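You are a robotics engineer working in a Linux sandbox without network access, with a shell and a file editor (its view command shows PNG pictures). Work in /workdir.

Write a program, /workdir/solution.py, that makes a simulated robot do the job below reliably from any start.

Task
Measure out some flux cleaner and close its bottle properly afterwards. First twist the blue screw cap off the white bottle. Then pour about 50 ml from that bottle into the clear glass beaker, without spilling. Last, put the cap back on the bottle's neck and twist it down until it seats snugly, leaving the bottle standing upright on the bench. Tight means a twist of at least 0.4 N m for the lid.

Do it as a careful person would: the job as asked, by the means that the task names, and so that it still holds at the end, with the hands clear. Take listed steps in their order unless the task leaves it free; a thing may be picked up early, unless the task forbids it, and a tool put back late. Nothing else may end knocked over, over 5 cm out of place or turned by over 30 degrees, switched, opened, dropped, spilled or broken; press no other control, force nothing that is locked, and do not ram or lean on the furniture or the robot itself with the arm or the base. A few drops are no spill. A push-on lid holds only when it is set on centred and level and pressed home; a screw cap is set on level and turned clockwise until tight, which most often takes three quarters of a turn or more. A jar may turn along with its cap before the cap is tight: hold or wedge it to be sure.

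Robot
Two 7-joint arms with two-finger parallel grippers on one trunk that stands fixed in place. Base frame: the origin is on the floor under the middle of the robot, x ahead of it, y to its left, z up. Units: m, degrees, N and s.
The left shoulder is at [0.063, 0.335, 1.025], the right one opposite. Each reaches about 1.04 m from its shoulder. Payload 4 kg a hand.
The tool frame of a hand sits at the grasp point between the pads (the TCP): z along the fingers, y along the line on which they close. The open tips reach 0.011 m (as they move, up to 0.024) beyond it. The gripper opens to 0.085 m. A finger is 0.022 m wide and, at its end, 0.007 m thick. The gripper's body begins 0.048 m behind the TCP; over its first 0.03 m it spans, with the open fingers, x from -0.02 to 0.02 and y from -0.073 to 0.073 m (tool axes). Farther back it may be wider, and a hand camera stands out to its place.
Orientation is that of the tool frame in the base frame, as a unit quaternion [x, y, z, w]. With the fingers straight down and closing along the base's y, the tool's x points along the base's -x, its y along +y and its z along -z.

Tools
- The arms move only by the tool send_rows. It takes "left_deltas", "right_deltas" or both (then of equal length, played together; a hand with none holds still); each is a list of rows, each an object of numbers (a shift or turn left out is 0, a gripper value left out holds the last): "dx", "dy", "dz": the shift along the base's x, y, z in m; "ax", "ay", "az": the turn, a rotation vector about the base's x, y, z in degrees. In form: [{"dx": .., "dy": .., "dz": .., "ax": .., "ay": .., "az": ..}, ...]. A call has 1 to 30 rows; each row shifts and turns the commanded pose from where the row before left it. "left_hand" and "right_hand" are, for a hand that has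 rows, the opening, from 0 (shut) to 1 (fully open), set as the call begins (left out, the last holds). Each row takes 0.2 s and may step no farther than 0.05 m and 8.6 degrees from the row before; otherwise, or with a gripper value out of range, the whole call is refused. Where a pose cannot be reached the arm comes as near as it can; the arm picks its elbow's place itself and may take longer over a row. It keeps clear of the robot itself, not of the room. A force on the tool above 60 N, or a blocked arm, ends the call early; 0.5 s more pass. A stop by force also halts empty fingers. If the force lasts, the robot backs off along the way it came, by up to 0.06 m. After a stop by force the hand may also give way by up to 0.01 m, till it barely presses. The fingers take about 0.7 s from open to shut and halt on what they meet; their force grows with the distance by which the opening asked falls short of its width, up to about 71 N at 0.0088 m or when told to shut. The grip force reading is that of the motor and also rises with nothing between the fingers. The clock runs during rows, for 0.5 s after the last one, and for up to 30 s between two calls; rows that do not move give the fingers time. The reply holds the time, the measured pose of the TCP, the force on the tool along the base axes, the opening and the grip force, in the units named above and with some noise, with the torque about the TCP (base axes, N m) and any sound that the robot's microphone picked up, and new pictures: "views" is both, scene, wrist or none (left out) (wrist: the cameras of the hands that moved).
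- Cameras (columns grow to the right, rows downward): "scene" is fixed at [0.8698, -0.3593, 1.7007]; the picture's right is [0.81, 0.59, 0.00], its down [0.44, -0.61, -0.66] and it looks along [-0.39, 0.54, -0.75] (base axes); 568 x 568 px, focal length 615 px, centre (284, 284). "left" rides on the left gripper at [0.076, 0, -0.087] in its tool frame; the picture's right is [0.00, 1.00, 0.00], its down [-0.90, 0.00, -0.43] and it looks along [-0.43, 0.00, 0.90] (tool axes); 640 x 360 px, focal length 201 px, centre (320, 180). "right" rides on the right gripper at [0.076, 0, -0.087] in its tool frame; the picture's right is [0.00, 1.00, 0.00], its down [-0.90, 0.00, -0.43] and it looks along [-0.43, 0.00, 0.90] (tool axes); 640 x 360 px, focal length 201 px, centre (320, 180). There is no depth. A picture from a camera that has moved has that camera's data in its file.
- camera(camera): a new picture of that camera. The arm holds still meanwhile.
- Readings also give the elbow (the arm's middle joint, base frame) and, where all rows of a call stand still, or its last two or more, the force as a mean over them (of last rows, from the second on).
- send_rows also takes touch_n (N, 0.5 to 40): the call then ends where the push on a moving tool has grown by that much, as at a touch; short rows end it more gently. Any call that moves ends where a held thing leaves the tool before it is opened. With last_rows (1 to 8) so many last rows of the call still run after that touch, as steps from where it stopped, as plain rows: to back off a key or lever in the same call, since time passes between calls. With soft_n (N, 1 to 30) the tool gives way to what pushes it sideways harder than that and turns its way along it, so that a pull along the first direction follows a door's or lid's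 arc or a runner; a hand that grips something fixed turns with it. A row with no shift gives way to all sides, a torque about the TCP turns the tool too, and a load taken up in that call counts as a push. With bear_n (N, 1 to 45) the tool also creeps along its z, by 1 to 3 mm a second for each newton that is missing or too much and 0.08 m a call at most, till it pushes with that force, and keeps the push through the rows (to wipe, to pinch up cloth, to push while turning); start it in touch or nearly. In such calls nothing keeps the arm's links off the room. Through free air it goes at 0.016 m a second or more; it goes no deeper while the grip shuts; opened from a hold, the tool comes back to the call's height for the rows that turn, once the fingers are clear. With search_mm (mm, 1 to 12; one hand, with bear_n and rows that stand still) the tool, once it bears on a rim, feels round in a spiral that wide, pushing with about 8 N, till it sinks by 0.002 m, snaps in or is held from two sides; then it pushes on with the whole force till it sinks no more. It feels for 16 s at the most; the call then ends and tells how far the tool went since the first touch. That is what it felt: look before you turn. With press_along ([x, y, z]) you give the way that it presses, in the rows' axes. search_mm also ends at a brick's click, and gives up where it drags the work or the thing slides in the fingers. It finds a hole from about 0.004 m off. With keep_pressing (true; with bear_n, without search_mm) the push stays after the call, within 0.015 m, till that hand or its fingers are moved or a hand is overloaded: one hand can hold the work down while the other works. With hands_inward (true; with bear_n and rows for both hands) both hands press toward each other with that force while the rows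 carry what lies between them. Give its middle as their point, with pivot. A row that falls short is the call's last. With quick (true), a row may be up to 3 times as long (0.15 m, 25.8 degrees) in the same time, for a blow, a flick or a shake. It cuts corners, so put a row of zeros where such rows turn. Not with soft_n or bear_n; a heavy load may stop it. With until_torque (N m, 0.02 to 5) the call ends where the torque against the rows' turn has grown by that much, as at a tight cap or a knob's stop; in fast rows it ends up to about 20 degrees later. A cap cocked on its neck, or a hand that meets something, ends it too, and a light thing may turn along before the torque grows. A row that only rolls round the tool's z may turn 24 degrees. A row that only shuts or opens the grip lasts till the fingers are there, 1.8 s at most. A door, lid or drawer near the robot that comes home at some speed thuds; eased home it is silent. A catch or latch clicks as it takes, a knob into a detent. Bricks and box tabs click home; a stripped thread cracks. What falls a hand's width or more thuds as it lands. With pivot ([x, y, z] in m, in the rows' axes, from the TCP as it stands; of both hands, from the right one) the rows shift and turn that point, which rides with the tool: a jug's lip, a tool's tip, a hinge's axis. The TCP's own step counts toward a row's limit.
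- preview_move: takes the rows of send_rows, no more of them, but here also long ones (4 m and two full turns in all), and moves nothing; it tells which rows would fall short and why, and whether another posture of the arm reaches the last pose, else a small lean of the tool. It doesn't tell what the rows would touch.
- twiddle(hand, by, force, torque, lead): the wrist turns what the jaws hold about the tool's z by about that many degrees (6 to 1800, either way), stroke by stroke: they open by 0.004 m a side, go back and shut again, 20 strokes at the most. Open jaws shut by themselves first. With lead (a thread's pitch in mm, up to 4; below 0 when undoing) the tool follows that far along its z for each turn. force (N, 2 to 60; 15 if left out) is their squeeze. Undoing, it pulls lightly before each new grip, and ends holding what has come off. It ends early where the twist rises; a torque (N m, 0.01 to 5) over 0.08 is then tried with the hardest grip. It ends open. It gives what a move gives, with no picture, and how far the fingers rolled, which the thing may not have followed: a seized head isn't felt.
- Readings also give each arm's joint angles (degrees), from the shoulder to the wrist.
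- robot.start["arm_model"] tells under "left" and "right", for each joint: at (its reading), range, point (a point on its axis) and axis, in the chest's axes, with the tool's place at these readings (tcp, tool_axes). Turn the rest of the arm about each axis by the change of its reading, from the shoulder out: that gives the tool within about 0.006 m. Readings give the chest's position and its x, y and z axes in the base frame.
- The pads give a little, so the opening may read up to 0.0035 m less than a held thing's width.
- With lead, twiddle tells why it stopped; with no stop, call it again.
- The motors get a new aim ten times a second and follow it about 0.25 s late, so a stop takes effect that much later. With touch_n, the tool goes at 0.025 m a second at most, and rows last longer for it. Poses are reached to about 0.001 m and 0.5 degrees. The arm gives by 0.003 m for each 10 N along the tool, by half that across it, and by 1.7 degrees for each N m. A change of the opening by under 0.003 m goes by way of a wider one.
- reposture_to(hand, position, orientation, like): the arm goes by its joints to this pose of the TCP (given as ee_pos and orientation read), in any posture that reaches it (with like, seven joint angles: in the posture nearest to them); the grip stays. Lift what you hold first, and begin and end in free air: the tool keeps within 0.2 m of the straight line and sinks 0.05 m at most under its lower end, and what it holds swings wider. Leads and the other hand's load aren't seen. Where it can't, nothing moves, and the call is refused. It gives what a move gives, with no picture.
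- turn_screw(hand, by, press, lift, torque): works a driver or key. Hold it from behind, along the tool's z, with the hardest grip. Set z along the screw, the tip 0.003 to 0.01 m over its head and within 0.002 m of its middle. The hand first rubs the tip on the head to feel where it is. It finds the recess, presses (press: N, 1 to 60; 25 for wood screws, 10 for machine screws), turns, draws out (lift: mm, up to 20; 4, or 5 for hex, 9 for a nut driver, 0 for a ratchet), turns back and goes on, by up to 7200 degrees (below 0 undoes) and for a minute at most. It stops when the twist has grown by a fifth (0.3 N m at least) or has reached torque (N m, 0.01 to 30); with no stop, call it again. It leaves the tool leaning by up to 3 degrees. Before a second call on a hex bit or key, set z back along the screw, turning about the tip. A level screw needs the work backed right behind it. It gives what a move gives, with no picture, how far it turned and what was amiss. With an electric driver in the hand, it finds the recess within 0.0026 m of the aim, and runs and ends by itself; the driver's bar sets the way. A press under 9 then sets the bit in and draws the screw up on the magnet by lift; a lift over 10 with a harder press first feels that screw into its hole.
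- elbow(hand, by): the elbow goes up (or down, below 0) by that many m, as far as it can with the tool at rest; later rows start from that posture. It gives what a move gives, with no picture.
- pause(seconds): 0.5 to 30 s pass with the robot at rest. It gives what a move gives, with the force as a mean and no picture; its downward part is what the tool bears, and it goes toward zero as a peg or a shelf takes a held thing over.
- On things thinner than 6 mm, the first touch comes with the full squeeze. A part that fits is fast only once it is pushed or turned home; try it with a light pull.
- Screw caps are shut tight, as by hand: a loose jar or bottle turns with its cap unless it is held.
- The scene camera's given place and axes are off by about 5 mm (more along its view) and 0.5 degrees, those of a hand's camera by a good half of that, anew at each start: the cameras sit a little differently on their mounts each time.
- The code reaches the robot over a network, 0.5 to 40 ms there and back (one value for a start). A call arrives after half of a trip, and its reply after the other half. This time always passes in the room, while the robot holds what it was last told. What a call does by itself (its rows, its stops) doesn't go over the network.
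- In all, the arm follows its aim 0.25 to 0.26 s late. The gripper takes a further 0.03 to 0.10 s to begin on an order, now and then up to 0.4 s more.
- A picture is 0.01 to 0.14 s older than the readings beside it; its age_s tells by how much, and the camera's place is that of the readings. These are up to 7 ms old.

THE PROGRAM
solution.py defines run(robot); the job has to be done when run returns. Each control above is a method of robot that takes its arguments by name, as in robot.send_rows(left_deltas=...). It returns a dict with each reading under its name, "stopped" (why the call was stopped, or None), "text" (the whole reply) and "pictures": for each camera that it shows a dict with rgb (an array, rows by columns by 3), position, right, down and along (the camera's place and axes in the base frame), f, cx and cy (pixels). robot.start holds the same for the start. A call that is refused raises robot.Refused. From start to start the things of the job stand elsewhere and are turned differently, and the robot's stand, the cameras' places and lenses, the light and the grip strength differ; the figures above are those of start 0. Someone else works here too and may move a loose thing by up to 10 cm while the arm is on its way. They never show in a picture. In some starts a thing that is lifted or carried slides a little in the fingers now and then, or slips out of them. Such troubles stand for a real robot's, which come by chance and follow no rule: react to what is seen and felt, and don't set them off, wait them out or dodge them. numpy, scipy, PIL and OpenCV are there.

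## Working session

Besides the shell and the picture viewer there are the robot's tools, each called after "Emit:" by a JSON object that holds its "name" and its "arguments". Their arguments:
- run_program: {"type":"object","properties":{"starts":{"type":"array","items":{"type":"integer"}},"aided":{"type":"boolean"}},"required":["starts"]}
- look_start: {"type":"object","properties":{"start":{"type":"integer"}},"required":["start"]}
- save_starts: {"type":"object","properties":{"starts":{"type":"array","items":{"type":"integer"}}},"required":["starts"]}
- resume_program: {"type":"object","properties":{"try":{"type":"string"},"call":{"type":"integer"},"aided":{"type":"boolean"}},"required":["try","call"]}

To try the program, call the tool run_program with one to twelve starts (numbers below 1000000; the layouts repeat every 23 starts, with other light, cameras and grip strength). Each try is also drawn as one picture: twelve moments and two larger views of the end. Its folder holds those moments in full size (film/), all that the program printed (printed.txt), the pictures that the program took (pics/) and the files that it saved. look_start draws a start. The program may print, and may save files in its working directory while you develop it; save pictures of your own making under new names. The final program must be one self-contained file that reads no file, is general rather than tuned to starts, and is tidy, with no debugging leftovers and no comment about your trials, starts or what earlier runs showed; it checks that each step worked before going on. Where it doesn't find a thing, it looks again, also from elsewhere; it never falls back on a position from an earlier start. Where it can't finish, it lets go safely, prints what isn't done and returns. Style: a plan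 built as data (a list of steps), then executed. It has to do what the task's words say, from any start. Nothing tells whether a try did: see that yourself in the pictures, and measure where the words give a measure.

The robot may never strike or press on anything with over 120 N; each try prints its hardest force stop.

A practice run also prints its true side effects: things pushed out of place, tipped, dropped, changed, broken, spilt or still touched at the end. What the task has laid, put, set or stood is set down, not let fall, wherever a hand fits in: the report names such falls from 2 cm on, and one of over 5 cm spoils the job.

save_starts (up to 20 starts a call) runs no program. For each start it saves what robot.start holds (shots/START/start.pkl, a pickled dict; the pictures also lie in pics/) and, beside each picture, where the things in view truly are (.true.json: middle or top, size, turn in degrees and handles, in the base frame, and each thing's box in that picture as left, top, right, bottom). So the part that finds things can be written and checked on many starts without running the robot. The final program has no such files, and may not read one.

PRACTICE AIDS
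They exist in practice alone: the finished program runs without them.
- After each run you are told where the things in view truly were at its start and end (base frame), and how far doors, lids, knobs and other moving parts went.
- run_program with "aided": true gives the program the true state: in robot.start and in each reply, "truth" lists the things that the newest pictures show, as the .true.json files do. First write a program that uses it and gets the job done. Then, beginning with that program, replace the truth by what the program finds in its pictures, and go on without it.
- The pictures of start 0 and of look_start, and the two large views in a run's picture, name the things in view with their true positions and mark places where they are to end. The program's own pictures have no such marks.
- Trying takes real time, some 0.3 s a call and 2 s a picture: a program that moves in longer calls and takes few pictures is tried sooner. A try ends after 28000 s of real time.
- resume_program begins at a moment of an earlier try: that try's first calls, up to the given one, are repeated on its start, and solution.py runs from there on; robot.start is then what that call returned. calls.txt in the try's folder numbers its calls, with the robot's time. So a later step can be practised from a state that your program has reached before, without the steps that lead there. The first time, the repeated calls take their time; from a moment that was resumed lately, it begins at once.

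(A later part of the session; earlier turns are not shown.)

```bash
                        P = Pose(np.array(s.now[h + '_ee_pos']), Rotation.from_quat(s.now[h + '_orientation'])); loc = P.inverse().point(c) * 1000
                        if nm + 'h' not in s.prev or np.linalg.norm(loc - s.prev[nm + 'h']) > 2.5: msg += f" {nm[:4]} IN HAND {loc.round(1)} tilt {t.get('tilt')};"; s.prev[nm + 'h'] = loc
                    elif nm != 'lid' and nm in s.prev and np.linalg.norm(c - s.prev[nm]) > 0.003: msg += f" {nm[:4]} MOVED {np.round(c - s.prev[nm], 3) * 1000};"
                    s.prev[nm] = c
            extra = [l for l in out['text'].split('\n') if l and not l.startswith(('left', 'right', 'chest', 'time', 'stopped'))] if name != 'camera' else []
            if name == 'pause' and k['seconds'] > 1.6: msg += f" force {out[s.job.holder + '_mean force']}"
            if msg or extra or out.get('stopped') or name == 'twiddle':
                say(s.n, out.get('time_s'), '/'.join(stack[-2:]), name, msg, out.get('stopped') or '', extra or '')
            return out
        return f
def true(name): return np.array(SPY.known[name]['centre']) if name in SPY.known else np.full(3, np.nan)
def wrap(owner, name, after):
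    f = owner[name] if isinstance(owner, dict) else getattr(owner, name)
    def g(*a, **k):
        r = f(*a, **k); say('   ', SPY.n, name, after(r, *a, **k)); return r
    owner.__setitem__(name, g) if isinstance(owner, dict) else setattr(owner, name, g)
G = globals()
def held_err(r, view, capped, play=0):
    P = SPY.job.arms.pose(SPY.job.holder); a = leaning(r[1], r[2])
    return f"mouth {r[0] * 1000} lean {r[1]:.1f} roll {r[2]:.1f} lift {r[3] * 1000:.1f} q {r[4]:.2f} err {(r[0] - 0.084 * a - P.inverse().point(true('flux cleaner bottle'))) * 1000} gap {SPY.job.arms.gap(SPY.job.holder)}" + (f" truelift {np.linalg.norm(true('lid') - true('flux cleaner bottle')) * 1000 - 79:.1f}" if play else '')
wrap(G, 'fit_held', held_err)
wrap(G, 'fit_mount', lambda r, v: f"{r[0] * 1000} q {r[1]:.2f}")
wrap(G, 'fit_standing', lambda r, *a: f"err {(r[0] - true('flux cleaner bottle'))[:2] * 1000} q {r[1]:.2f}")
wrap(G, 'fit_cap', lambda r, views, *a: f"{len(views)} {r[0] * [1000, 1000, 1000, 1]} q {r[1]:.2f} err {(r[0][:3] - SPY.job.arms.pose(SPY.job.capper).inverse().point(true('lid'))) * 1000} tilt {np.degrees(np.arccos(SPY.job.arms.pose(SPY.job.capper).R.apply(cap_axis(r[0][3]))[2])):.1f} vs {SPY.known.get('lid', {}).get('tilt')}")
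NAMES = {'bottle_sign': 'flux cleaner bottle', 'beaker_sign': 'lab beaker', 'spray_sign': 'flux cleaner spray bottle'}
wrap(G, 'scan', lambda r, v, sign, *a: f"{sign.__name__} {r[0][:2] * 1000} err {(r[0] - true(NAMES[sign.__name__]))[:2] * 1000} strength {r[1]:.2f}")
wrap(Job, 'see_beaker', lambda r, j, *a: f"{r} err {(j.beaker - true('lab beaker'))[:2] * 1000} z {(j.beaker[2] - BENCH) * 1000:.1f} q {LASTQ[0]:.2f}")
wrap(Gauge, 'millilitres', lambda r, g, v: f"{r} tilt {SPY.job.dose_tilt:.2f} rim {g.steady(v)[1]:.2f}/{g.clear:.2f} peak {(g.profile(v, g.steady(v)[0] + g.offset) - g.empty).max():.2f}")
wrap(Job, 'set_cap_on', lambda r, j: f"{r} sunk {((j.cap_over_mouth(0).p - j.arms.pose(j.capper).p) @ j.arms.pose(j.holder).R.apply(j.neck.axis)) * 1000:.1f} true lid-bottle {j.arms.pose(j.holder).R.inv().apply(true('lid') - true('flux cleaner bottle')) * 1000 - 79 * j.neck.axis}")
wrap(Job, 'choose_hands', lambda r, j: j.holder)
wrap(Job, 'present', lambda r, j: f"{j.arms.pose(j.holder).point(j.hold.mouth)}")
wrap(Job, 'bring_capper', lambda r, j: f"{j.arms.now[j.capper + '_joint angles']}")
wrap(Job, 'go_to_beaker', lambda r, j: f"{r[0]} {j.arms.now[j.holder + '_joint angles']}")
LASTQ = [0]; _search = search
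def search(*a):
    r = _search(*a); LASTQ[0] = r[1]; return r
_init = Job.__init__
def init(s, robot): _init(s, robot); robot.job = s
Job.__init__ = init
_tinit = Trouble.__init__
def tinit(s, *a):
    _tinit(s, *a); say('!!! TROUBLE', SPY.n, type(s).__name__, a, [fr.name for fr in traceback.extract_stack() if fr.name in vars(Job)], SPY.now['left_joint angles'], SPY.now['right_joint angles'])
Trouble.__init__ = tinit
_run = run
def run(robot):
    global SPY
    SPY = Spy(robot)
    try: _run(SPY)
    except Exception as e: say(traceback.format_exc()); print('CRASH', repr(e)[:150])
    say('END', SPY.now['time_s'])
E
cat dev/core.py dev/hook.py > solution.py; python - <<'E'
import sys; sys.path.insert(0,'/workdir/dev')
from core import *
import time
np.set_printoptions(suppress=True,precision=3)
h=Hold(); P=h.upright(np.array([0.8,0.1,0.9]),-20); print(P.p,P.R.as_matrix(), P.R.apply(h.axis))
for tilt in (0,22,60):
    P=h.pose(np.array([.7,-.3,1.1]),-40,tilt); print(heading(P.R.apply(np.cross([0,1,0],h.axis))*-1))
P=h.pose(np.array([.7,-.3,1.1]),-40,22); C=h.capping(P,0.05); print(C.R.as_matrix(), P.R.apply(UP))
print(turn([0,1,0],7).apply(cap_axis(7.0)))
t=time.time()
for hand in SIDE: print(plan_work(hand,h,[]),plan_grasp(hand,h,np.array([0.8,0.1,0.9]),[]),plan_pour(hand,h,np.array([0.8,0.1,0.9]),[]),time.time()-t)
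for w in ((0.54, 0.15, 1.22, 10), (0.5, 0.36, 1.25, 30), (0.44, 0.12, 1.34, 0),(0.45, 0.4, 1.27, 25)): print(strain('left',lookout('left',*w)), lookout('left',*w).R.apply(UP))
E
```

```text
      2 STOP stopped in row 8 (right hand): the force on the tool changed by as much as was asked; the commanded pose now lies on the row's line, as far along as the to
      1 STOP stopped in row 7 (left hand): the force on the tool changed by as much as was asked; the commanded pose now lies on the row's line, as far along as the too
      1 STOP stopped in row 6 (left hand): the force on the tool changed by as much as was asked; the commanded pose now lies on the row's line, as far along as the too
      1 STOP stopped in row 14 (right hand): the force on the tool changed by as much as was asked; the commanded pose now lies on the row's line, as far along as the t
      1 STOP stopped in row 13 (left hand): the force on the tool changed by as much as was asked; the commanded pose now lies on the row's line, as far along as the to
      1 STOP stopped in row 12 (left hand): the force on the tool changed by as much as was asked; the commanded pose now lies on the row's line, as far along as the to
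      1 STOP stopped in row 11 (right hand): the force on the tool changed by as much as was asked; the commanded pose now lies on the row's line, as far along as the t
      1 STOP stopped in row 11 (left hand): the held thing left the tool; the commanded pose is now the measured one
[0.802 0.099 0.988] [[ 0.195 -0.342  0.919]
 [-0.071 -0.94  -0.335]
 [ 0.978 -0.    -0.208]] [ 0. -0.  1.]
-40.00000000000001
-39.999999999999986
-39.999999999999986
[[-0.766  0.596  0.241]
 [ 0.643  0.71   0.287]
 [ 0.     0.375 -0.927]] [ 0.799 -0.569 -0.193]
[ 0.  0. -1.]
(np.float64(0.5132981869306024), (array([ 0.68 , -0.3  ,  1.139]), np.float64(-60.68477750700914))) (0.0, np.float64(-17.61816005057502)) (0.0, (np.float64(-17.61816005057502), 1)) 0.10938549041748047
(np.float64(0.5132981869306024), (array([0.68 , 0.3  , 1.139]), np.float64(60.68477750700914))) (0.0, np.float64(30.44862354384049)) (0.0, (np.float64(30.44862354384049), -1)) 0.223646879196167
0.0 [ 0.684 -0.121 -0.719]
0.0 [ 0.602 -0.347 -0.719]
0.0 [ 0.695  0.    -0.719]
0.0 [ 0.63  -0.294 -0.719]
```

```bash
cd /workdir && wc -l dev/core.py dev/hook.py && sed -n 1,420p dev/core.py
```

```text
 1030 dev/core.py
   80 dev/hook.py
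 1110 total
"""Uncap the flux cleaner, pour 50 ml into the beaker, and screw the cap back on.

One hand, the holder, grips the bottle from the side throughout. The other, the
capper, twists the cap off, keeps it during the pour and screws it on again.
Things are found by fitting their outlines to the pictures. The liquid is poured
in doses, and its level in the beaker is read after each.
"""
import copy
from typing import NamedTuple

import cv2
import numpy as np
from scipy.ndimage import maximum_filter
from scipy.spatial.transform import Rotation

# The job.
TARGET_ML, SHORT_ML, OVER_ML = 50.0, 2.5, 7.0
TIGHT_NM = 0.7

# The things; heights count from a thing's foot.
BENCH = 0.9
BODY_R, BODY_H, NECK_R, RING_H, MOUTH_H = 0.034, 0.115, 0.0141, 0.15, 0.168
CAP_R, CAP_LOW, CAP_MID, CAP_TOP = 0.0168, 0.155, 0.163, 0.1706
BEAKER_R, BEAKER_H = 0.0348, 0.094
LIQUID_R, LIQUID_FLOOR = 0.0333, 0.0035
SPRAY_R, SPRAY_H = 0.065, 0.23

# The liquid: a bottle of this weight begins to pour at this tilt.
FULL_N, FULL_TILT, ML_PER_DEGREE, N_PER_ML = 2.47, 80.7, 15.5, 0.00775

# How the bottle is held and carried.
GRIP_H, GRIP_PITCH = 0.088, 12.0
LOW, HIGH = 0.05, 0.115
VIEW_TILT, VIEW_BACK, WORK_TILT = 60.0, 0.08, 22.0

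# The robot. HAND covers a hand with balls (x, y, z, radius) in its tool frame.
UP = np.array([0.0, 0.0, 1.0])
SIDE = {'left': 1, 'right': -1}
OTHER = {'left': 'right', 'right': 'left'}
SHOULDER = {hand: np.array([0.06, 0.335 * side, 1.025]) for hand, side in SIDE.items()}
UPPER_ARM, FOREARM, WRIST = 0.4208, 0.3143, 0.3095
HAND = np.array(
    [(0, side * y, z, r) for side in (-1, 1) for y, z, r in (
        (0.048, 0, 0.014), (0.056, -0.03, 0.017), (0.055, -0.06, 0.02), (0.04, -0.085, 0.026))]
    + [(0, 0, -0.085, 0.036), (0, 0, -0.125, 0.042), (-0.028, 0, -0.115, 0.03),
       (0.085, 0, -0.105, 0.025), (0.055, 0.025, -0.165, 0.025), (0.055, -0.025, -0.165, 0.025)]
    + [(0, 0, z, 0.048) for z in (-0.17, -0.215, -0.26, -0.31)])


class Trouble(Exception):
    """A step did not work."""


class Slipped(Trouble):
    """The bottle is no longer held well enough to go on."""


# ---------------------------------------------------------------- geometry

class Pose(NamedTuple):
    p: np.ndarray
    R: Rotation

    def point(self, local):
        return self.p + self.R.apply(local)

    def shifted(self, by):
        return Pose(self.p + by, self.R)

    def inverse(self):
        return Pose(-self.R.inv().apply(self.p), self.R.inv())


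def unit(v):
    return v / np.linalg.norm(v, axis=-1, keepdims=True)


def flat(yaw):
    return np.array([np.cos(np.radians(yaw)), np.sin(np.radians(yaw)), 0.0])


def heading(v):
    return np.degrees(np.arctan2(v[1], v[0]))


def turn(axis, degrees):
    return Rotation.from_rotvec(np.asarray(axis) * np.radians(degrees))


def facing(y, z):
    """The tool's orientation with the fingers along z, closing as nearly along y as can be."""
    y = unit(y - z * (y @ z))
    return Rotation.from_matrix(np.c_[np.cross(y, z), y, z])


def distance(a, b):
    return np.linalg.norm(a - b)


# ---------------------------------------------------------------- seeing

class View:
    """A picture, its camera, and the layers in which outlines are sought."""

    def __init__(self, picture):
        self.place = np.array(picture['position'])
        self.axes = np.array([picture['right'], picture['down'], picture['along']])
        self.f = picture['f']
        self.centre = np.array([picture['cx'], picture['cy']]) - 0.5
        rgb = np.asarray(picture['rgb'], np.float32)
        light = rgb.mean(2)
        white = np.maximum(np.median(rgb[light >= np.median(light)], axis=0), 1)
        red, green, blue = np.moveaxis(rgb / white, 2, 0)
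        grey = light / white.mean()
        self.layers = {'grey': grey, 'blue': blue - red, 'ring': 0.6 * (blue - red - grey),
                       'tint': np.log((blue + 0.05) / ((red + green) / 2 + 0.05))}
        self.blurred = {}

    def placed(self, place, axes):
        view = copy.copy(self)
        view.place, view.axes = place, axes
        return view

    def moved(self, pose):
        """This view in the frame in which its own frame has the given pose."""
        return self.placed(pose.point(self.place), pose.R.apply(self.axes))

    def pixels(self, points):
        local = (points - self.place) @ self.axes.T
        return self.centre + self.f * local[..., :2] / np.maximum(local[..., 2:], 1e-3)

    def shows(self, points):
        return (abs(self.pixels(points) - self.centre) < self.centre).all(-1)

    def read(self, layer, pixels, blur):
        if (layer, blur) not in self.blurred:
            self.blurred[layer, blur] = cv2.GaussianBlur(self.layers[layer], (0, 0), blur)
        return cv2.remap(self.blurred[layer, blur], pixels.astype(np.float32), None,
                         cv2.INTER_LINEAR, borderMode=cv2.BORDER_REPLICATE)

    def fill(self, layer, lines, low, high):
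        """How far, from 0 to 1, the layer lies between low and high along the lines."""
        value = self.read(layer, self.pixels(lines), 0.8)
        return np.clip((value - low) / (high - low), 0, 1) * self.shows(lines)

    def across(self, layer, lines, width, at):
        """The layer beside the lines; +1 is inside an outline that runs anticlockwise."""
        pixels = self.pixels(lines)
        middle, step = (pixels[:, 1:] + pixels[:, :-1]) / 2, np.diff(pixels, axis=1)
        normal = step[..., ::-1] * [1, -1] / (np.linalg.norm(step, axis=-1, keepdims=True) + 1e-9)
        return [self.read(layer, middle + k * width * normal, 0.6 * width) for k in at]

    def edge(self, layer, lines, width):
        inner, outer = self.across(layer, lines, width, (1, -1))
        return (inner - outer) / np.sqrt(abs(inner - outer) + 0.08)

    def groove(self, lines, width):
        """How clearly a dark line runs along the lines, from -1 to 1."""
        inner, middle, outer = self.across('grey', lines, width, (1, 0, -1))
        depth = (inner + outer) / 2 - abs(inner - outer) / 4 - middle
        return np.tanh(depth / (0.035 * (inner + outer) + 0.01))


class Lathe:
    """Outlines, as a view sees them, of a round thing in many trial poses at once."""

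    def __init__(self, view, feet, axes=UP):
        self.foot, self.axis = feet[:, None], np.broadcast_to(axes, feet.shape)[:, None]
        towards = view.place - self.foot
        self.height = (towards * self.axis).sum(-1, keepdims=True)
        level = towards - self.height * self.axis
        self.range = np.linalg.norm(level, axis=-1, keepdims=True) + 1e-9
        self.front = level / self.range
        self.right = np.cross(self.axis, self.front)

    def arc(self, h, r, start, end, pieces):
        """Part of a circle; angle 0 is on the side that looks lowest."""
        angle = np.radians(np.linspace(start, end, pieces + 1))[:, None]
        low = np.sign(self.height - h) * self.front
        return self.foot + h * self.axis + r * (np.cos(angle) * low + np.sin(angle) * self.right)

    def flanks(self, h0, r0, h1, r1, pieces):
        """The right and the left outline of a cone."""
        h, r = np.linspace(h0, h1, pieces + 1)[:, None], np.linspace(r0, r1, pieces + 1)[:, None]
        cos = np.clip((r + (r1 - r0) / (h1 - h0) * (self.height - h)) / self.range, -1, 1)
        middle = self.foot + h * self.axis + r * cos * self.front
        aside = r * np.sqrt(1 - cos * cos) * self.right
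        return middle + aside, (middle - aside)[:, ::-1]


def search(mark, guess, spread, widths, draws=1500):
    """The values within guess +- spread with the best mark, going from blurred to sharp."""
    rng = np.random.default_rng(0)
    guess, spread = np.asarray(guess, float), np.asarray(spread, float)
    pool = np.vstack([guess, guess + spread * rng.uniform(-1, 1, (draws, len(spread)))])
    for width in widths:
        marks = mark(pool, width)
        for _ in range(8):
            best = np.argsort(-marks)[:30]
            pool, marks = pool[best], marks[best]
            a, b, c = pool[rng.integers(30, size=(3, 200))]
            stir = 0.008 * width * spread * rng.normal(size=a.shape) * rng.random((200, 1))
            young = np.clip(a + 0.8 * (b - c) + stir, guess - spread, guess + spread)
            pool, marks = np.vstack([pool, young]), np.r_[marks, mark(young, width)]
    return pool[marks.argmax()], marks.max()


def mean_of(marks):
    return np.hstack(marks).mean(1)


def fit_mount(views):
    """How far a hand's camera sits from its given place, told by the open finger pads."""
    y = 0.0425
    pad = [np.linspace([-0.011, y, -0.024], [-0.011, y, 0.0072], 15),
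           np.linspace([-0.008, y, 0.0102], [0.007, y, 0.0102], 9),
           np.linspace([0.0088, y + 0.001, 0.0091], [0.0088, y + 0.005, 0.0091], 6)]
    lines = [line[::-1] for line in pad] + [line * [1, -1, 1] for line in pad]

    def mark(shifts, width):
        return -mean_of([view.edge('grey', line - shifts[:, None], width)
                         for view in views for line in lines])
    return search(mark, [0, 0, 0], [0.012] * 3, (3, 1.5, 1), 600)


def body_marks(view, lathe, width):
    sides = (lathe.flanks(0.122, 0.0309, 0.143, 0.017, 8)
             + lathe.flanks(0.098, BODY_R, BODY_H, BODY_R, 6))
    return ([view.edge('ring', lathe.arc(RING_H, 0.0167, -80, 80, 20), width)]
            + [view.edge('grey', side, width) for side in sides])


def neck_marks(view, lathe, width):
    return [-view.edge('ring', lathe.arc(0.1518, NECK_R, -80, 80, 20), width),
            -view.edge('grey', lathe.arc(0.1674, 0.0126, 0, 360, 24), width)]


def cap_marks(view, lathe, width):
    """The cap seen from the side."""
    lines = (lathe.arc(CAP_TOP, 0.0165, 100, 260, 16), lathe.arc(CAP_LOW, 0.0165, -70, 70, 14),
             *lathe.flanks(0.1565, CAP_R, 0.169, CAP_R, 8))
    return [view.edge('blue', line, width) for line in lines]


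def cap_top_marks(view, lathe, width):
    """The cap seen from above: its outline, its blue face and the bright bevel round that."""
    inner, middle, outer = view.across('grey', lathe.arc(0.17, 0.0161, -65, 65, 20), width, (1, 0, -1))
    faces = (lathe.arc(CAP_TOP, 0.012, 0, 360, 12), lathe.arc(0.16, CAP_R, -50, 50, 8),
             lathe.arc(0.167, CAP_R, -50, 50, 8))
    return ([view.edge('blue', lathe.arc(CAP_TOP, 0.0161, 85, 275, 20), width),
             view.edge('blue', lathe.arc(CAP_LOW, 0.0163, -70, 70, 14), width),
             0.25 * np.tanh((2 * middle - inner - outer) / 0.08)]
            + [0.5 * view.fill('blue', face, 0, 0.15) for face in faces])


def fit_standing(view, foot, spread, capped):
    """The foot of the bottle that stands on the bench, and the mark of that fit."""
    def mark(feet, width):
        lathe = Lathe(view, feet)
        top = cap_marks if capped else neck_marks
        return mean_of(body_marks(view, lathe, width) + top(view, lathe, width))
    return search(mark, foot, [spread, spread, 0.001], (4, 2, 1), 3000)


def leaning(lean, roll):
    """The bottle's axis in the holder's tool frame."""
    lean, roll = np.radians(lean), np.radians(roll)
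    return unit(np.stack([np.cos(lean), roll, np.sin(lean)], -1))


def fit_held(view, capped, play=0.0):
    """The held bottle's mouth, lean, roll and the cap's height over its seat; and the mark."""
    def mark(trial, width):
        axes = leaning(trial[:, 3], trial[:, 4])
        feet = trial[:, :3] - RING_H * axes
        top = cap_marks if capped else neck_marks
        return mean_of(body_marks(view, Lathe(view, feet, axes), width)
                       + top(view, Lathe(view, feet + trial[:, 5:] * axes, axes), width))
    best, quality = search(mark, [0.046, 0, -0.014, -GRIP_PITCH, 0, 0.45 * play],
                           [0.024, 0.003, 0.028, 18, 1.5, 0.55 * play], (6, 3, 1.5, 1), 4000)
    return best[:3] + (MOUTH_H - RING_H) * leaning(*best[3:5]), *best[3:], quality


def cap_axis(lean):
    """The cap's axis in the capper's tool frame."""
    lean = np.radians(lean)
    return np.stack([np.sin(lean), 0 * lean, -np.cos(lean)], -1)


def fit_cap(views, guess, spread):
    """The middle and lean of the cap in the capper's fingers, from (view, marks) pairs."""
    def mark(trial, width):
        axes = cap_axis(trial[:, 3])
        feet = trial[:, :3] - CAP_MID * axes
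        return sum(mean_of(marks(view, Lathe(view, feet, axes), width)) for view, marks in views)
    return search(mark, guess, spread, (4, 2, 1), 2500)


def bottle_sign(view, feet):
    """How much each place looks like a blue cap on a white body."""
    lathe = Lathe(view, feet)
    cap = view.fill('blue', lathe.arc(0.165, 0.009, 0, 360, 6), 0, 0.25).mean(1)
    around = view.fill('blue', lathe.arc(0.165, 0.032, 60, 300, 8), 0, 0.25).mean(1)
    body = np.hstack([lathe.arc(h, r, -50, 50, 3)
                      for h, r in ((0.13, 0.026), (BODY_H, BODY_R), (0.1, BODY_R), (0.03, BODY_R))])
    white = view.fill('grey', body, 0.6, 0.9) * (1 - view.fill('blue', body, 0, 0.25))
    return cap * white.mean(1) ** 2 * (1 - 0.6 * around)


def rim_mark(view, feet, width):
    return np.maximum(view.groove(Lathe(view, feet).arc(BEAKER_H, BEAKER_R, 0, 360, 28), width), -0.3).mean(1)


def beaker_sign(view, feet, width=2.0):
    """How much each place looks like the beaker's dark rim over the dark ring in its floor."""
    ring = Lathe(view, feet).arc(0, 0.0245, 0, 360, 16)
    floor = np.maximum(view.groove(ring, 1.3 * width), -0.3).mean(1)
    rim = rim_mark(view, feet, width)
    return 0.4 * rim + 0.2 * floor + 0.4 * np.minimum(rim, floor + 0.15)


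def spray_sign(view, feet):
    """How much each place looks like the tall blue spray bottle."""
    return view.fill('blue', feet[:, None] + np.linspace(0.095, 0.16, 8)[:, None] * UP, 0, 0.25).mean(1)


def scan(views, sign, shun=()):
    """The place on the bench where the views together show the sign best, and their sum there."""
    x, y = np.arange(0.45, 1.3, 0.003), np.arange(-0.5, 0.55, 0.003)
    grid = np.stack(np.broadcast_arrays(x[:, None], y, BENCH), -1)
    charts = [np.concatenate([sign(view, rows.reshape(-1, 3)) for rows in np.array_split(grid, 12)])
              .reshape(grid.shape[:2]).clip(0) for view in views]
    total = sum(maximum_filter(chart, 9) for chart in charts)
    for place in shun:
        total[np.linalg.norm(grid - place, axis=-1) < 0.04] = 0
    best = np.unravel_index((total + 0.2 * sum(charts) * (total > 0)).argmax(), total.shape)
    return grid[best], total[best]


class Gauge:
    """Reads the beaker's level against a close view of it while it was empty."""
    HEIGHTS = np.arange(LIQUID_FLOOR, 0.045, 0.0001)

    def __init__(self, view, foot):
        self.foot = foot
        steady, self.clear = self.steady(view)
        self.offset = foot - steady
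        self.empty = self.profile(view, foot)

    def steady(self, view):
        """The foot, shifted across the line of sight till the rim fits this view."""
        across = np.array([unit(np.cross(self.foot - view.place, UP)), UP])
        shift, quality = search(lambda trial, width: rim_mark(view, self.foot + trial @ across, width),
                                [0, 0], [0.003, 0.003], (2, 1.5), 200)
        return self.foot + shift @ across, quality

    def profile(self, view, foot):
        lines = Lathe(view, foot + self.HEIGHTS[:, None] * UP).arc(0, LIQUID_R, 0, 360, 90)
        inner, outer = view.across('tint', lines, 2, (1, -1))
        return np.tanh((inner - outer) / 0.05).mean(1)

    def in_place(self, view):
        return self.steady(view)[1] > 0.6 * self.clear

    def millilitres(self, view):
        """What the beaker holds, or None if no tinted surface shows."""
        rise = self.profile(view, self.steady(view)[0] + self.offset) - self.empty
        if rise.max() < 0.2:
            return None
        level = np.average(self.HEIGHTS, weights=np.maximum(rise - 0.75 * rise.max(), 0))
        return np.pi * LIQUID_R ** 2 * (level - LIQUID_FLOOR) * 1e6


# ---------------------------------------------------------------- planning

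class Hold:
    """How the bottle lies in the holder's tool frame, and the hand's poses that follow from it."""

    def __init__(self, mouth=None, lean=-GRIP_PITCH):
        self.lean, self.axis = lean, leaning(lean, 0.0)
        self.mouth = self.axis * (MOUTH_H - GRIP_H) - 0.002 * UP if mouth is None else mouth

    def is_firm(self):
        """Whether the pads lie well on the straight part of the body."""
        below_mouth = self.mouth @ self.axis
        outwards = (self.mouth - below_mouth * self.axis)[2]
        return (MOUTH_H - below_mouth < BODY_H - 0.007 and outwards < 0.009
                and abs(self.lean + GRIP_PITCH) < 13)

    def pose(self, mouth, yaw, tilt=0.0):
        fingers = turn(flat(yaw - 90), self.lean).apply(flat(yaw))
        R = turn(flat(yaw), tilt) * facing(flat(yaw - 90), fingers)
        return Pose(mouth - R.apply(self.mouth), R)

    def upright(self, foot, yaw, up=0.0):
        return self.pose(np.r_[foot[:2], BENCH + MOUTH_H + up], yaw)

    def approach(self, foot, yaw):
        """The way to a standing bottle: high behind it, level behind it, and round it."""
        at = self.upright(foot, yaw)
        return [at.shifted(-0.11 * flat(yaw) + 0.145 * UP), at.shifted(-0.08 * flat(yaw) + 0.017 * UP), at]

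    def pouring(self, beaker, yaw, side, tilt, back=0.0, up=0.0):
        """The lip over the beaker, as low as the rim and the things on the bench allow."""
        forward, cos, sin = flat(yaw - 90 * side), np.cos(np.radians(tilt)), np.sin(np.radians(tilt))
        height = (BODY_R - NECK_R) * sin + max(BEAKER_H + 0.005 + 0.045 * cos, LOW + MOUTH_H * cos)
        lip = np.r_[beaker[:2], BENCH + height + up] - 0.005 * forward - back * flat(yaw)
        return self.pose(lip - NECK_R * (forward * cos - UP * sin), yaw, side * tilt)

    def balls(self, pose):
        middles = self.mouth - np.outer([0.012, 0.055, 0.085, 0.115, 0.145], self.axis)
        return np.vstack([hand_balls(pose), np.c_[pose.point(middles), [0.018, 0.036, 0.036, 0.036, 0.04]]])

    def capping(self, pose, above):
        """The capper's pose on the bottle's axis, closing the same way as the holder."""
        axis = pose.R.apply(self.axis)
        return Pose(pose.point(self.mouth) + above * axis, facing(pose.R.apply([0, -1, 0]), -axis))


def hand_balls(pose):
```

```bash
cd /workdir && sed -n 420,800p dev/core.py
```

```text
def hand_balls(pose):
    return np.c_[pose.point(HAND[:, :3]), HAND[:, 3]]


def strain(hand, pose):
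    """The cost of a pose for an arm with its elbow up: 0 is easy, infinite is out of reach."""
    fingers = pose.R.apply(UP)
    wrist = pose.p - WRIST * fingers - SHOULDER[hand]
    reach, out = np.linalg.norm(wrist), unit(wrist)
    if not 0.27 < reach < 0.722:
        return np.inf
    along = (UPPER_ARM ** 2 - FOREARM ** 2 + reach ** 2) / (2 * reach)
    elbow = along * out + np.sqrt(UPPER_ARM ** 2 - along ** 2) * unit(UP - out * out[2])
    bend = np.degrees(np.arccos(np.clip(unit(wrist - elbow) @ fingers, -1, 1)))
    if bend > 110:
        return np.inf
    return (max(0, reach - 0.66, 0.33 - reach) / 0.05) ** 2 + (max(0, bend - 85) / 25) ** 2


def crowding(balls, things):
    """The cost of the balls' nearness to things that stand about as (foot, radius, height)."""
    balls, gap = np.vstack(balls), np.inf
    for foot, radius, height in things:
        aside = np.linalg.norm(balls[:, :2] - foot[:2], axis=1) - radius
        above = balls[:, 2] - BENCH - height
        apart = np.where((aside > 0) & (above > 0), np.hypot(aside, above), np.maximum(aside, above))
        gap = min(gap, (apart - balls[:, 3]).min())
    return np.inf if gap < 0.006 else (max(0, 0.05 - gap) / 0.015) ** 2


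def cheapest(options):
    return min(options, key=lambda option: option[0])


def plan_grasp(hand, hold, foot, things):
    """The cost and the yaw of the best way to the standing bottle."""
    def option(off):
        yaw = heading(foot - SHOULDER[hand]) + off
        high, near, at = hold.approach(foot, yaw)
        poses = [high, near, at, at.shifted(HIGH * UP), near.shifted((at.p - near.p) / 2),
                 near.shifted((high.p - near.p) / 3)]
        return (max(strain(hand, pose) for pose in poses) + (off / 40) ** 2
                + crowding([hand_balls(pose) for pose in poses], things)), yaw
    return cheapest(option(off) for off in range(-75, 76, 5))


def plan_pour(hand, hold, beaker, things):
    """The cost, the yaw and the side of the best way to pour."""
    def option(off, side):
        yaw = heading(beaker - SHOULDER[hand]) + off
        poses = [hold.pouring(beaker, yaw, side, tilt, VIEW_BACK, HIGH - LOW) for tilt in (0, 30, VIEW_TILT)]
        poses += [hold.pouring(beaker, yaw, side, *how) for how in ((VIEW_TILT, VIEW_BACK), (72,), (88,))]
        return (max(strain(hand, pose) for pose in poses) + (off / 40) ** 2 + 0.5 * (side != SIDE[hand])
                + crowding([hold.balls(pose) for pose in poses], things)), (yaw, side)
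    return cheapest(option(off, side) for off in range(-60, 61, 10) for side in (1, -1))


def plan_work(hand, hold, things):
    """The cost, the mouth's place and the yaw at which the capper best reaches the cap."""
    side, tilt = SIDE[hand], np.radians(WORK_TILT)

    def option(x, y, off):
        mouth = np.array([x, side * y, BENCH + 0.07 + MOUTH_H * np.cos(tilt) + BODY_R * np.sin(tilt)])
        yaw = heading(mouth - SHOULDER[hand]) + side * off
        pose = hold.pose(mouth, yaw, side * WORK_TILT)
        return (strain(hand, pose) + strain(OTHER[hand], hold.capping(pose, 0.06)) + (off / 40) ** 2
                + ((0.7 - x) / 0.04) ** 2 + crowding([hold.balls(pose)], things)), (mouth, yaw)
    return cheapest(option(x, y, off) for x in (0.58, 0.62, 0.66, 0.68, 0.7)
                    for y in np.arange(-0.3, 0.11, 0.05) for off in (-30, -15, 0, 15))


def lookout(hand, x, y, z, inward):
    """A pose over the front of the bench from which the hand's camera sees all of it."""
    side = SIDE[hand]
    R = turn(UP, -side * inward) * turn([0, 1, 0], -44) * Rotation.from_quat([0, 1, 0, 0])
    return Pose(np.array([x, side * y, z]), R)


# ---------------------------------------------------------------- moving

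class Arms:
    """The robot's controls, with each move checked."""

    def __init__(self, robot):
        self.robot, self.now, self.mounts = robot, robot.start, {}

    def call(self, control, **arguments):
        self.now = getattr(self.robot, control)(**arguments)
        return self.now

    def pose(self, hand):
        return Pose(np.array(self.now[hand + '_ee_pos']), Rotation.from_quat(self.now[hand + '_orientation']))

    def gap(self, hand):
        return self.now[hand + '_finger_gap']

    def wrist(self, hand):
        return self.now[hand + '_joint angles'][6]

    def weigh(self, hand, seconds):
        return -self.call('pause', seconds=seconds)[hand + '_mean force'][2]

    def scene(self):
        return View(self.robot.camera(camera='scene')['pictures']['scene'])

    def look(self, hand):
        """A new view from the hand's camera, in that hand's tool frame."""
        self.call('pause', seconds=0.5)
        view = View(self.robot.camera(camera=hand)['pictures'][hand])
        return view.placed(*self.mounts[hand]) if hand in self.mounts else view.moved(self.pose(hand).inverse())

    def look_out(self, hand):
        """A new view from the hand's camera, in the base frame."""
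        return self.look(hand).moved(self.pose(hand))

    def grip(self, hand, opening):
        self.call('send_rows', **{hand + '_deltas': [{}] * 4, hand + '_hand': opening})

    def play(self, hand, poses, step, angle, **options):
        """Send the hand through the poses; gives the reason if it was stopped."""
        rows, last = [], self.pose(hand)
        for pose in poses:
            shift, spin = pose.p - last.p, np.degrees((pose.R * last.R.inv()).as_rotvec())
            count = int(max(np.linalg.norm(shift) / step, np.linalg.norm(spin) / angle)) + 1
            row = dict(zip(('dx', 'dy', 'dz', 'ax', 'ay', 'az'), (np.r_[shift, spin] / count).tolist()))
            rows, last = rows + [row] * count, pose
        for first in range(0, len(rows), 30):
            stop = self.call('send_rows', **{hand + '_deltas': rows[first:first + 30]}, **options)['stopped']
            if stop and 'left the tool' in stop:
                raise Slipped(stop)
            if stop:
                return stop
        return None

    def move(self, hand, poses, step=0.02, angle=4.0):
        stop = self.play(hand, poses, step, angle)
        if stop:
            raise Trouble(stop)
        reached, wanted = self.pose(hand), poses[-1]
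        if distance(reached.p, wanted.p) > 0.008 or (reached.R * wanted.R.inv()).magnitude() > 0.06:
            raise Trouble(f'the {hand} hand fell short of its pose')

    def feel(self, hand, pose, force):
        """Go slowly towards the pose; tells whether the hand touched something on the way."""
        return self.play(hand, [pose], 0.003, 2.0, touch_n=force) is not None

    def reposture(self, hand, pose, like):
        stop = self.call('reposture_to', hand=hand, position=pose.p.tolist(),
                         orientation=pose.R.as_quat().tolist(), like=like)['stopped']
        if stop:
            raise Trouble(stop)

    def roll_to(self, hand, wrist):
        """Roll the hand about its fingers till its last joint reads so."""
        pose = self.pose(hand)
        angles = np.linspace(0, wrist - self.wrist(hand), 5)[1:]
        self.move(hand, [Pose(pose.p, pose.R * turn(UP, angle)) for angle in angles], angle=8.0)


# ---------------------------------------------------------------- the job

class Job:
    def __init__(self, robot):
        self.arms = Arms(robot)
        self.holder = self.capper = None
        self.bottle = self.beaker = self.spray = None    # their feet on the bench
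        self.yaw = None                                  # of the holder, where the bottle stood
        self.hold, self.neck = Hold(), None              # the bottle in the holder
        self.cap = None                                  # its middle and lean in the capper
        self.free_wrist = None                           # the capper's last joint before twisting
        self.sideways = set()                            # hands turned to grip from the side
        self.gauge = None
        self.poured, self.dose_tilt = 0.0, None
        self.holding = self.has_cap = self.opened = False
        self.capped = True

    # Finding things.

    def things(self, with_beaker=True):
        tall = [] if self.spray is None else [(self.spray, SPRAY_R, SPRAY_H)]
        return tall + [(self.beaker, BEAKER_R + 0.008, BEAKER_H + 0.002)] * with_beaker

    def all_views(self):
        return [self.arms.scene()] + [self.arms.look_out(hand) for hand in SIDE]

    def calibrate(self, hand):
        start = self.arms.robot.start
        pose = Pose(np.array(start[hand + '_ee_pos']), Rotation.from_quat(start[hand + '_orientation']))
        view = self.arms.look(hand)
        first = View(start['pictures'][hand]).moved(pose.inverse()).placed(view.place, view.axes)
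        shift, quality = fit_mount([first, view])
        self.arms.mounts[hand] = view.place + shift * (quality > 0.2), view.axes

    def spot_bottle(self, views):
        foot, strength = scan(views, bottle_sign)
        if strength > 0.55:
            self.bottle = foot
        return strength > 0.55

    def spot_beaker(self, views, shun=()):
        foot, strength = scan(views, beaker_sign, shun)
        if strength > 0.4:
            self.beaker = foot
        return strength > 0.4

    def survey(self):
        arms, views = self.arms, [View(self.arms.robot.start['pictures']['scene'])]
        for where in ((0.54, 0.15, 1.22, 10), (0.5, 0.36, 1.25, 30), (0.44, 0.12, 1.34, 0)):
            for hand in SIDE:
                arms.move(hand, [lookout(hand, *where)], 0.04, 8.0)
                if hand not in arms.mounts:
                    self.calibrate(hand)
            views = (views or [arms.scene()]) + [arms.look_out(hand) for hand in SIDE]
            if self.spot_bottle(views) and self.spot_beaker(views):
                foot, strength = scan(views, spray_sign, [self.bottle])
                self.spray = foot if strength > 1.6 else None
                return
            views = []
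        raise Trouble('the bottle or the beaker is not to be seen')

    def see_standing(self, spread):
        """Find the bottle near where it is thought to stand; gives how far off it was."""
        foot, quality = fit_standing(self.arms.look_out(self.holder), self.bottle, spread, self.capped)
        if quality < 0.25:
            return np.inf
        off, self.bottle = distance(foot[:2], self.bottle[:2]), np.r_[foot[:2], BENCH]
        return off

    def see_held(self, view=None, play=0.0):
        """Find how the bottle lies in the fingers now; gives the cap's height over its seat."""
        for _ in range(2):
            mouth, lean, roll, lift, quality = fit_held(view or self.arms.look(self.holder), self.capped, play)
            if quality > 0.22:
                break
            view = None
        if quality <= 0.22 or not 0.0625 < self.arms.gap(self.holder) < 0.072:
            raise Slipped('the bottle has slipped in the fingers')
        self.hold, self.neck = Hold(mouth * [1, 0, 1], lean), Hold(mouth, lean)
        return lift

    def see_cap(self, from_side=False):
        """Find how the cap lies in the capper's fingers, if asked with the holder's camera too."""
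        arms = self.arms
        views = [(arms.look(self.capper), cap_top_marks)]
        self.cap, quality = fit_cap(views, [0, 0, 0.013, 0], [0.015, 0.002, 0.018, 20])
        if quality < 0.22 or arms.gap(self.capper) < 0.028:
            self.has_cap = arms.gap(self.capper) > 0.01
            raise Trouble('the cap is not to be seen in the fingers')
        if from_side:
            views.append((arms.look_out(self.holder).moved(arms.pose(self.capper).inverse()), cap_marks))
            self.cap, _ = fit_cap(views, self.cap, [0.005, 0.002, 0.005, 3])

    # Taking the bottle and putting it down.

    def choose_hands(self):
        def cost(hand):
            return (plan_grasp(hand, Hold(), self.bottle, self.things())[0]
                    + plan_pour(hand, Hold(), self.beaker, self.things(False))[0]
                    + plan_work(hand, Hold(), self.things())[0]
                    - 3 * (hand == self.holder))
        if self.holder is None or not self.opened:
            self.holder = min(SIDE, key=cost)
        self.capper = OTHER[self.holder]

    def park(self, hand):
        pose = lookout(hand, 0.45, 0.4, 1.27, 25)
        if hand in self.sideways:
            self.arms.reposture(hand, pose, self.arms.robot.start[hand + '_joint angles'])
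            self.sideways.remove(hand)
        elif distance(self.arms.pose(hand).p, pose.p) > 0.01:
            self.arms.move(hand, [pose], 0.025, 6.0)

    def reach_for_bottle(self):
        """Bring the open fingers round the bottle; False if it is not where it was seen."""
        arms, hand = self.arms, self.holder
        cost, self.yaw = plan_grasp(hand, Hold(), self.bottle, self.things())
        if cost == np.inf:
            raise Trouble('there is no free way to the bottle')
        high = Hold().approach(self.bottle, self.yaw)[0]
        if hand in self.sideways:
            arms.move(hand, [high])
        else:
            arms.reposture(hand, high, [-SIDE[hand] * self.yaw - 15, 30, -20, 115, 0, -40, 15])
            self.sideways.add(hand)
        if self.see_standing(0.04) > 0.03:
            return False
        arms.move(hand, [Hold().approach(self.bottle, self.yaw)[1]])
        if self.see_standing(0.02) < 0.015:
            arms.move(hand, Hold().approach(self.bottle, self.yaw)[1:], 0.012)
            if self.see_standing(0.012) < 0.006:
                arms.move(hand, Hold().approach(self.bottle, self.yaw)[2:], 0.005)
                return True
        self.back_away()
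        return False

    def back_away(self):
        near = self.arms.pose(self.holder).shifted(-0.08 * flat(self.yaw) + 0.017 * UP)
        high = Hold().approach(self.bottle, self.yaw)[0]
        self.arms.move(self.holder, [near, Pose(np.r_[near.p[:2], high.p[2]], high.R)], 0.015)

    def take_bottle(self):
        arms = self.arms
        for _ in range(6):
            self.choose_hands()
            if not self.has_cap:
                self.park(self.capper)
            if not self.reach_for_bottle():
                views = self.all_views()
                self.spot_beaker(views)
                if self.capped:
                    self.spot_bottle(views)
                continue
            arms.grip(self.holder, 0.0)
            self.holding = True
            try:
                if arms.play(self.holder, [arms.pose(self.holder).shifted(0.04 * UP)], 0.008, 2.0):
                    raise Slipped('the bottle did not lift freely')
                self.check_hold()
                return
            except Slipped:
                self.let_bottle_go()
        raise Trouble('the bottle could not be gripped')

    def check_hold(self, view=None):
        self.see_held(view)
        if not self.hold.is_firm():
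            raise Slipped('the bottle has slid too far in the fingers')

    def let_bottle_go(self):
        """Lower the bottle till the bench bears it, open the fingers and back away."""
        arms, hand = self.arms, self.holder
        if arms.weigh(hand, 2) > 1.0:
            pose = arms.pose(hand)
            if not arms.feel(hand, Pose(np.r_[pose.p[:2], BENCH + GRIP_H - 0.02], pose.R), 3.0):
                raise Trouble('the bottle did not meet the bench')
        arms.grip(hand, 1.0)
        self.holding = False
        self.back_away()

    def carry(self, foot, yaw):
        """Right the bottle, and carry it above the things on the bench to over the given place."""
        arms, hold = self.arms, self.hold
        pose = arms.pose(self.holder)
        axis, mouth = pose.R.apply(hold.axis), pose.point(hold.mouth)
        now = heading(pose.R.apply(np.cross([0, 1, 0], hold.axis)) * -1)
        lowest = mouth[2] - MOUTH_H * axis[2] - BODY_R * np.hypot(*axis[:2])
        raised = pose.shifted(max(0, BENCH + HIGH - lowest) * UP)
        arms.move(self.holder, [raised, hold.upright(mouth, now, HIGH)], 0.014, 3.5)
        arms.move(self.holder, [hold.upright(foot, yaw, HIGH)])

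    def put_bottle_down(self):
        arms, place = self.arms, self.bottle
        away = place - self.beaker
        place = place + unit(away * [1, 1, 0]) * max(0, 0.1 - np.hypot(*away[:2]))
        if plan_grasp(self.holder, self.hold, place, self.things())[0] == np.inf:
            raise Trouble("the bottle's place is not free")
        if not np.allclose(place, self.bottle):
            self.bottle, self.yaw = place, plan_grasp(self.holder, self.hold, place, self.things())[1]
        self.carry(place, self.yaw)
        try:
            for up in (0.06, 0.012):
                self.see_held()
                arms.move(self.holder, [self.hold.upright(place, self.yaw, up)], 0.012, 3.0)
        except Slipped:
            pass
        self.let_bottle_go()
        if self.see_standing(0.04) == np.inf:
            raise Trouble('the bottle is not seen standing upright')

    # The cap.

    def present(self):
        """Hold the bottle still, leaning towards the capper."""
        cost, (mouth, yaw) = plan_work(self.holder, self.hold, self.things())
        if cost == np.inf:
            raise Slipped('the capper cannot reach the bottle as it is held')
        if distance(self.arms.pose(self.holder).point(self.hold.mouth), mouth) > 0.03:
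            self.carry(mouth, yaw)
        for _ in range(3):
            before = self.hold
            self.arms.move(self.holder, [before.pose(mouth, yaw, SIDE[self.holder] * WORK_TILT)], 0.012, 3.0)
```

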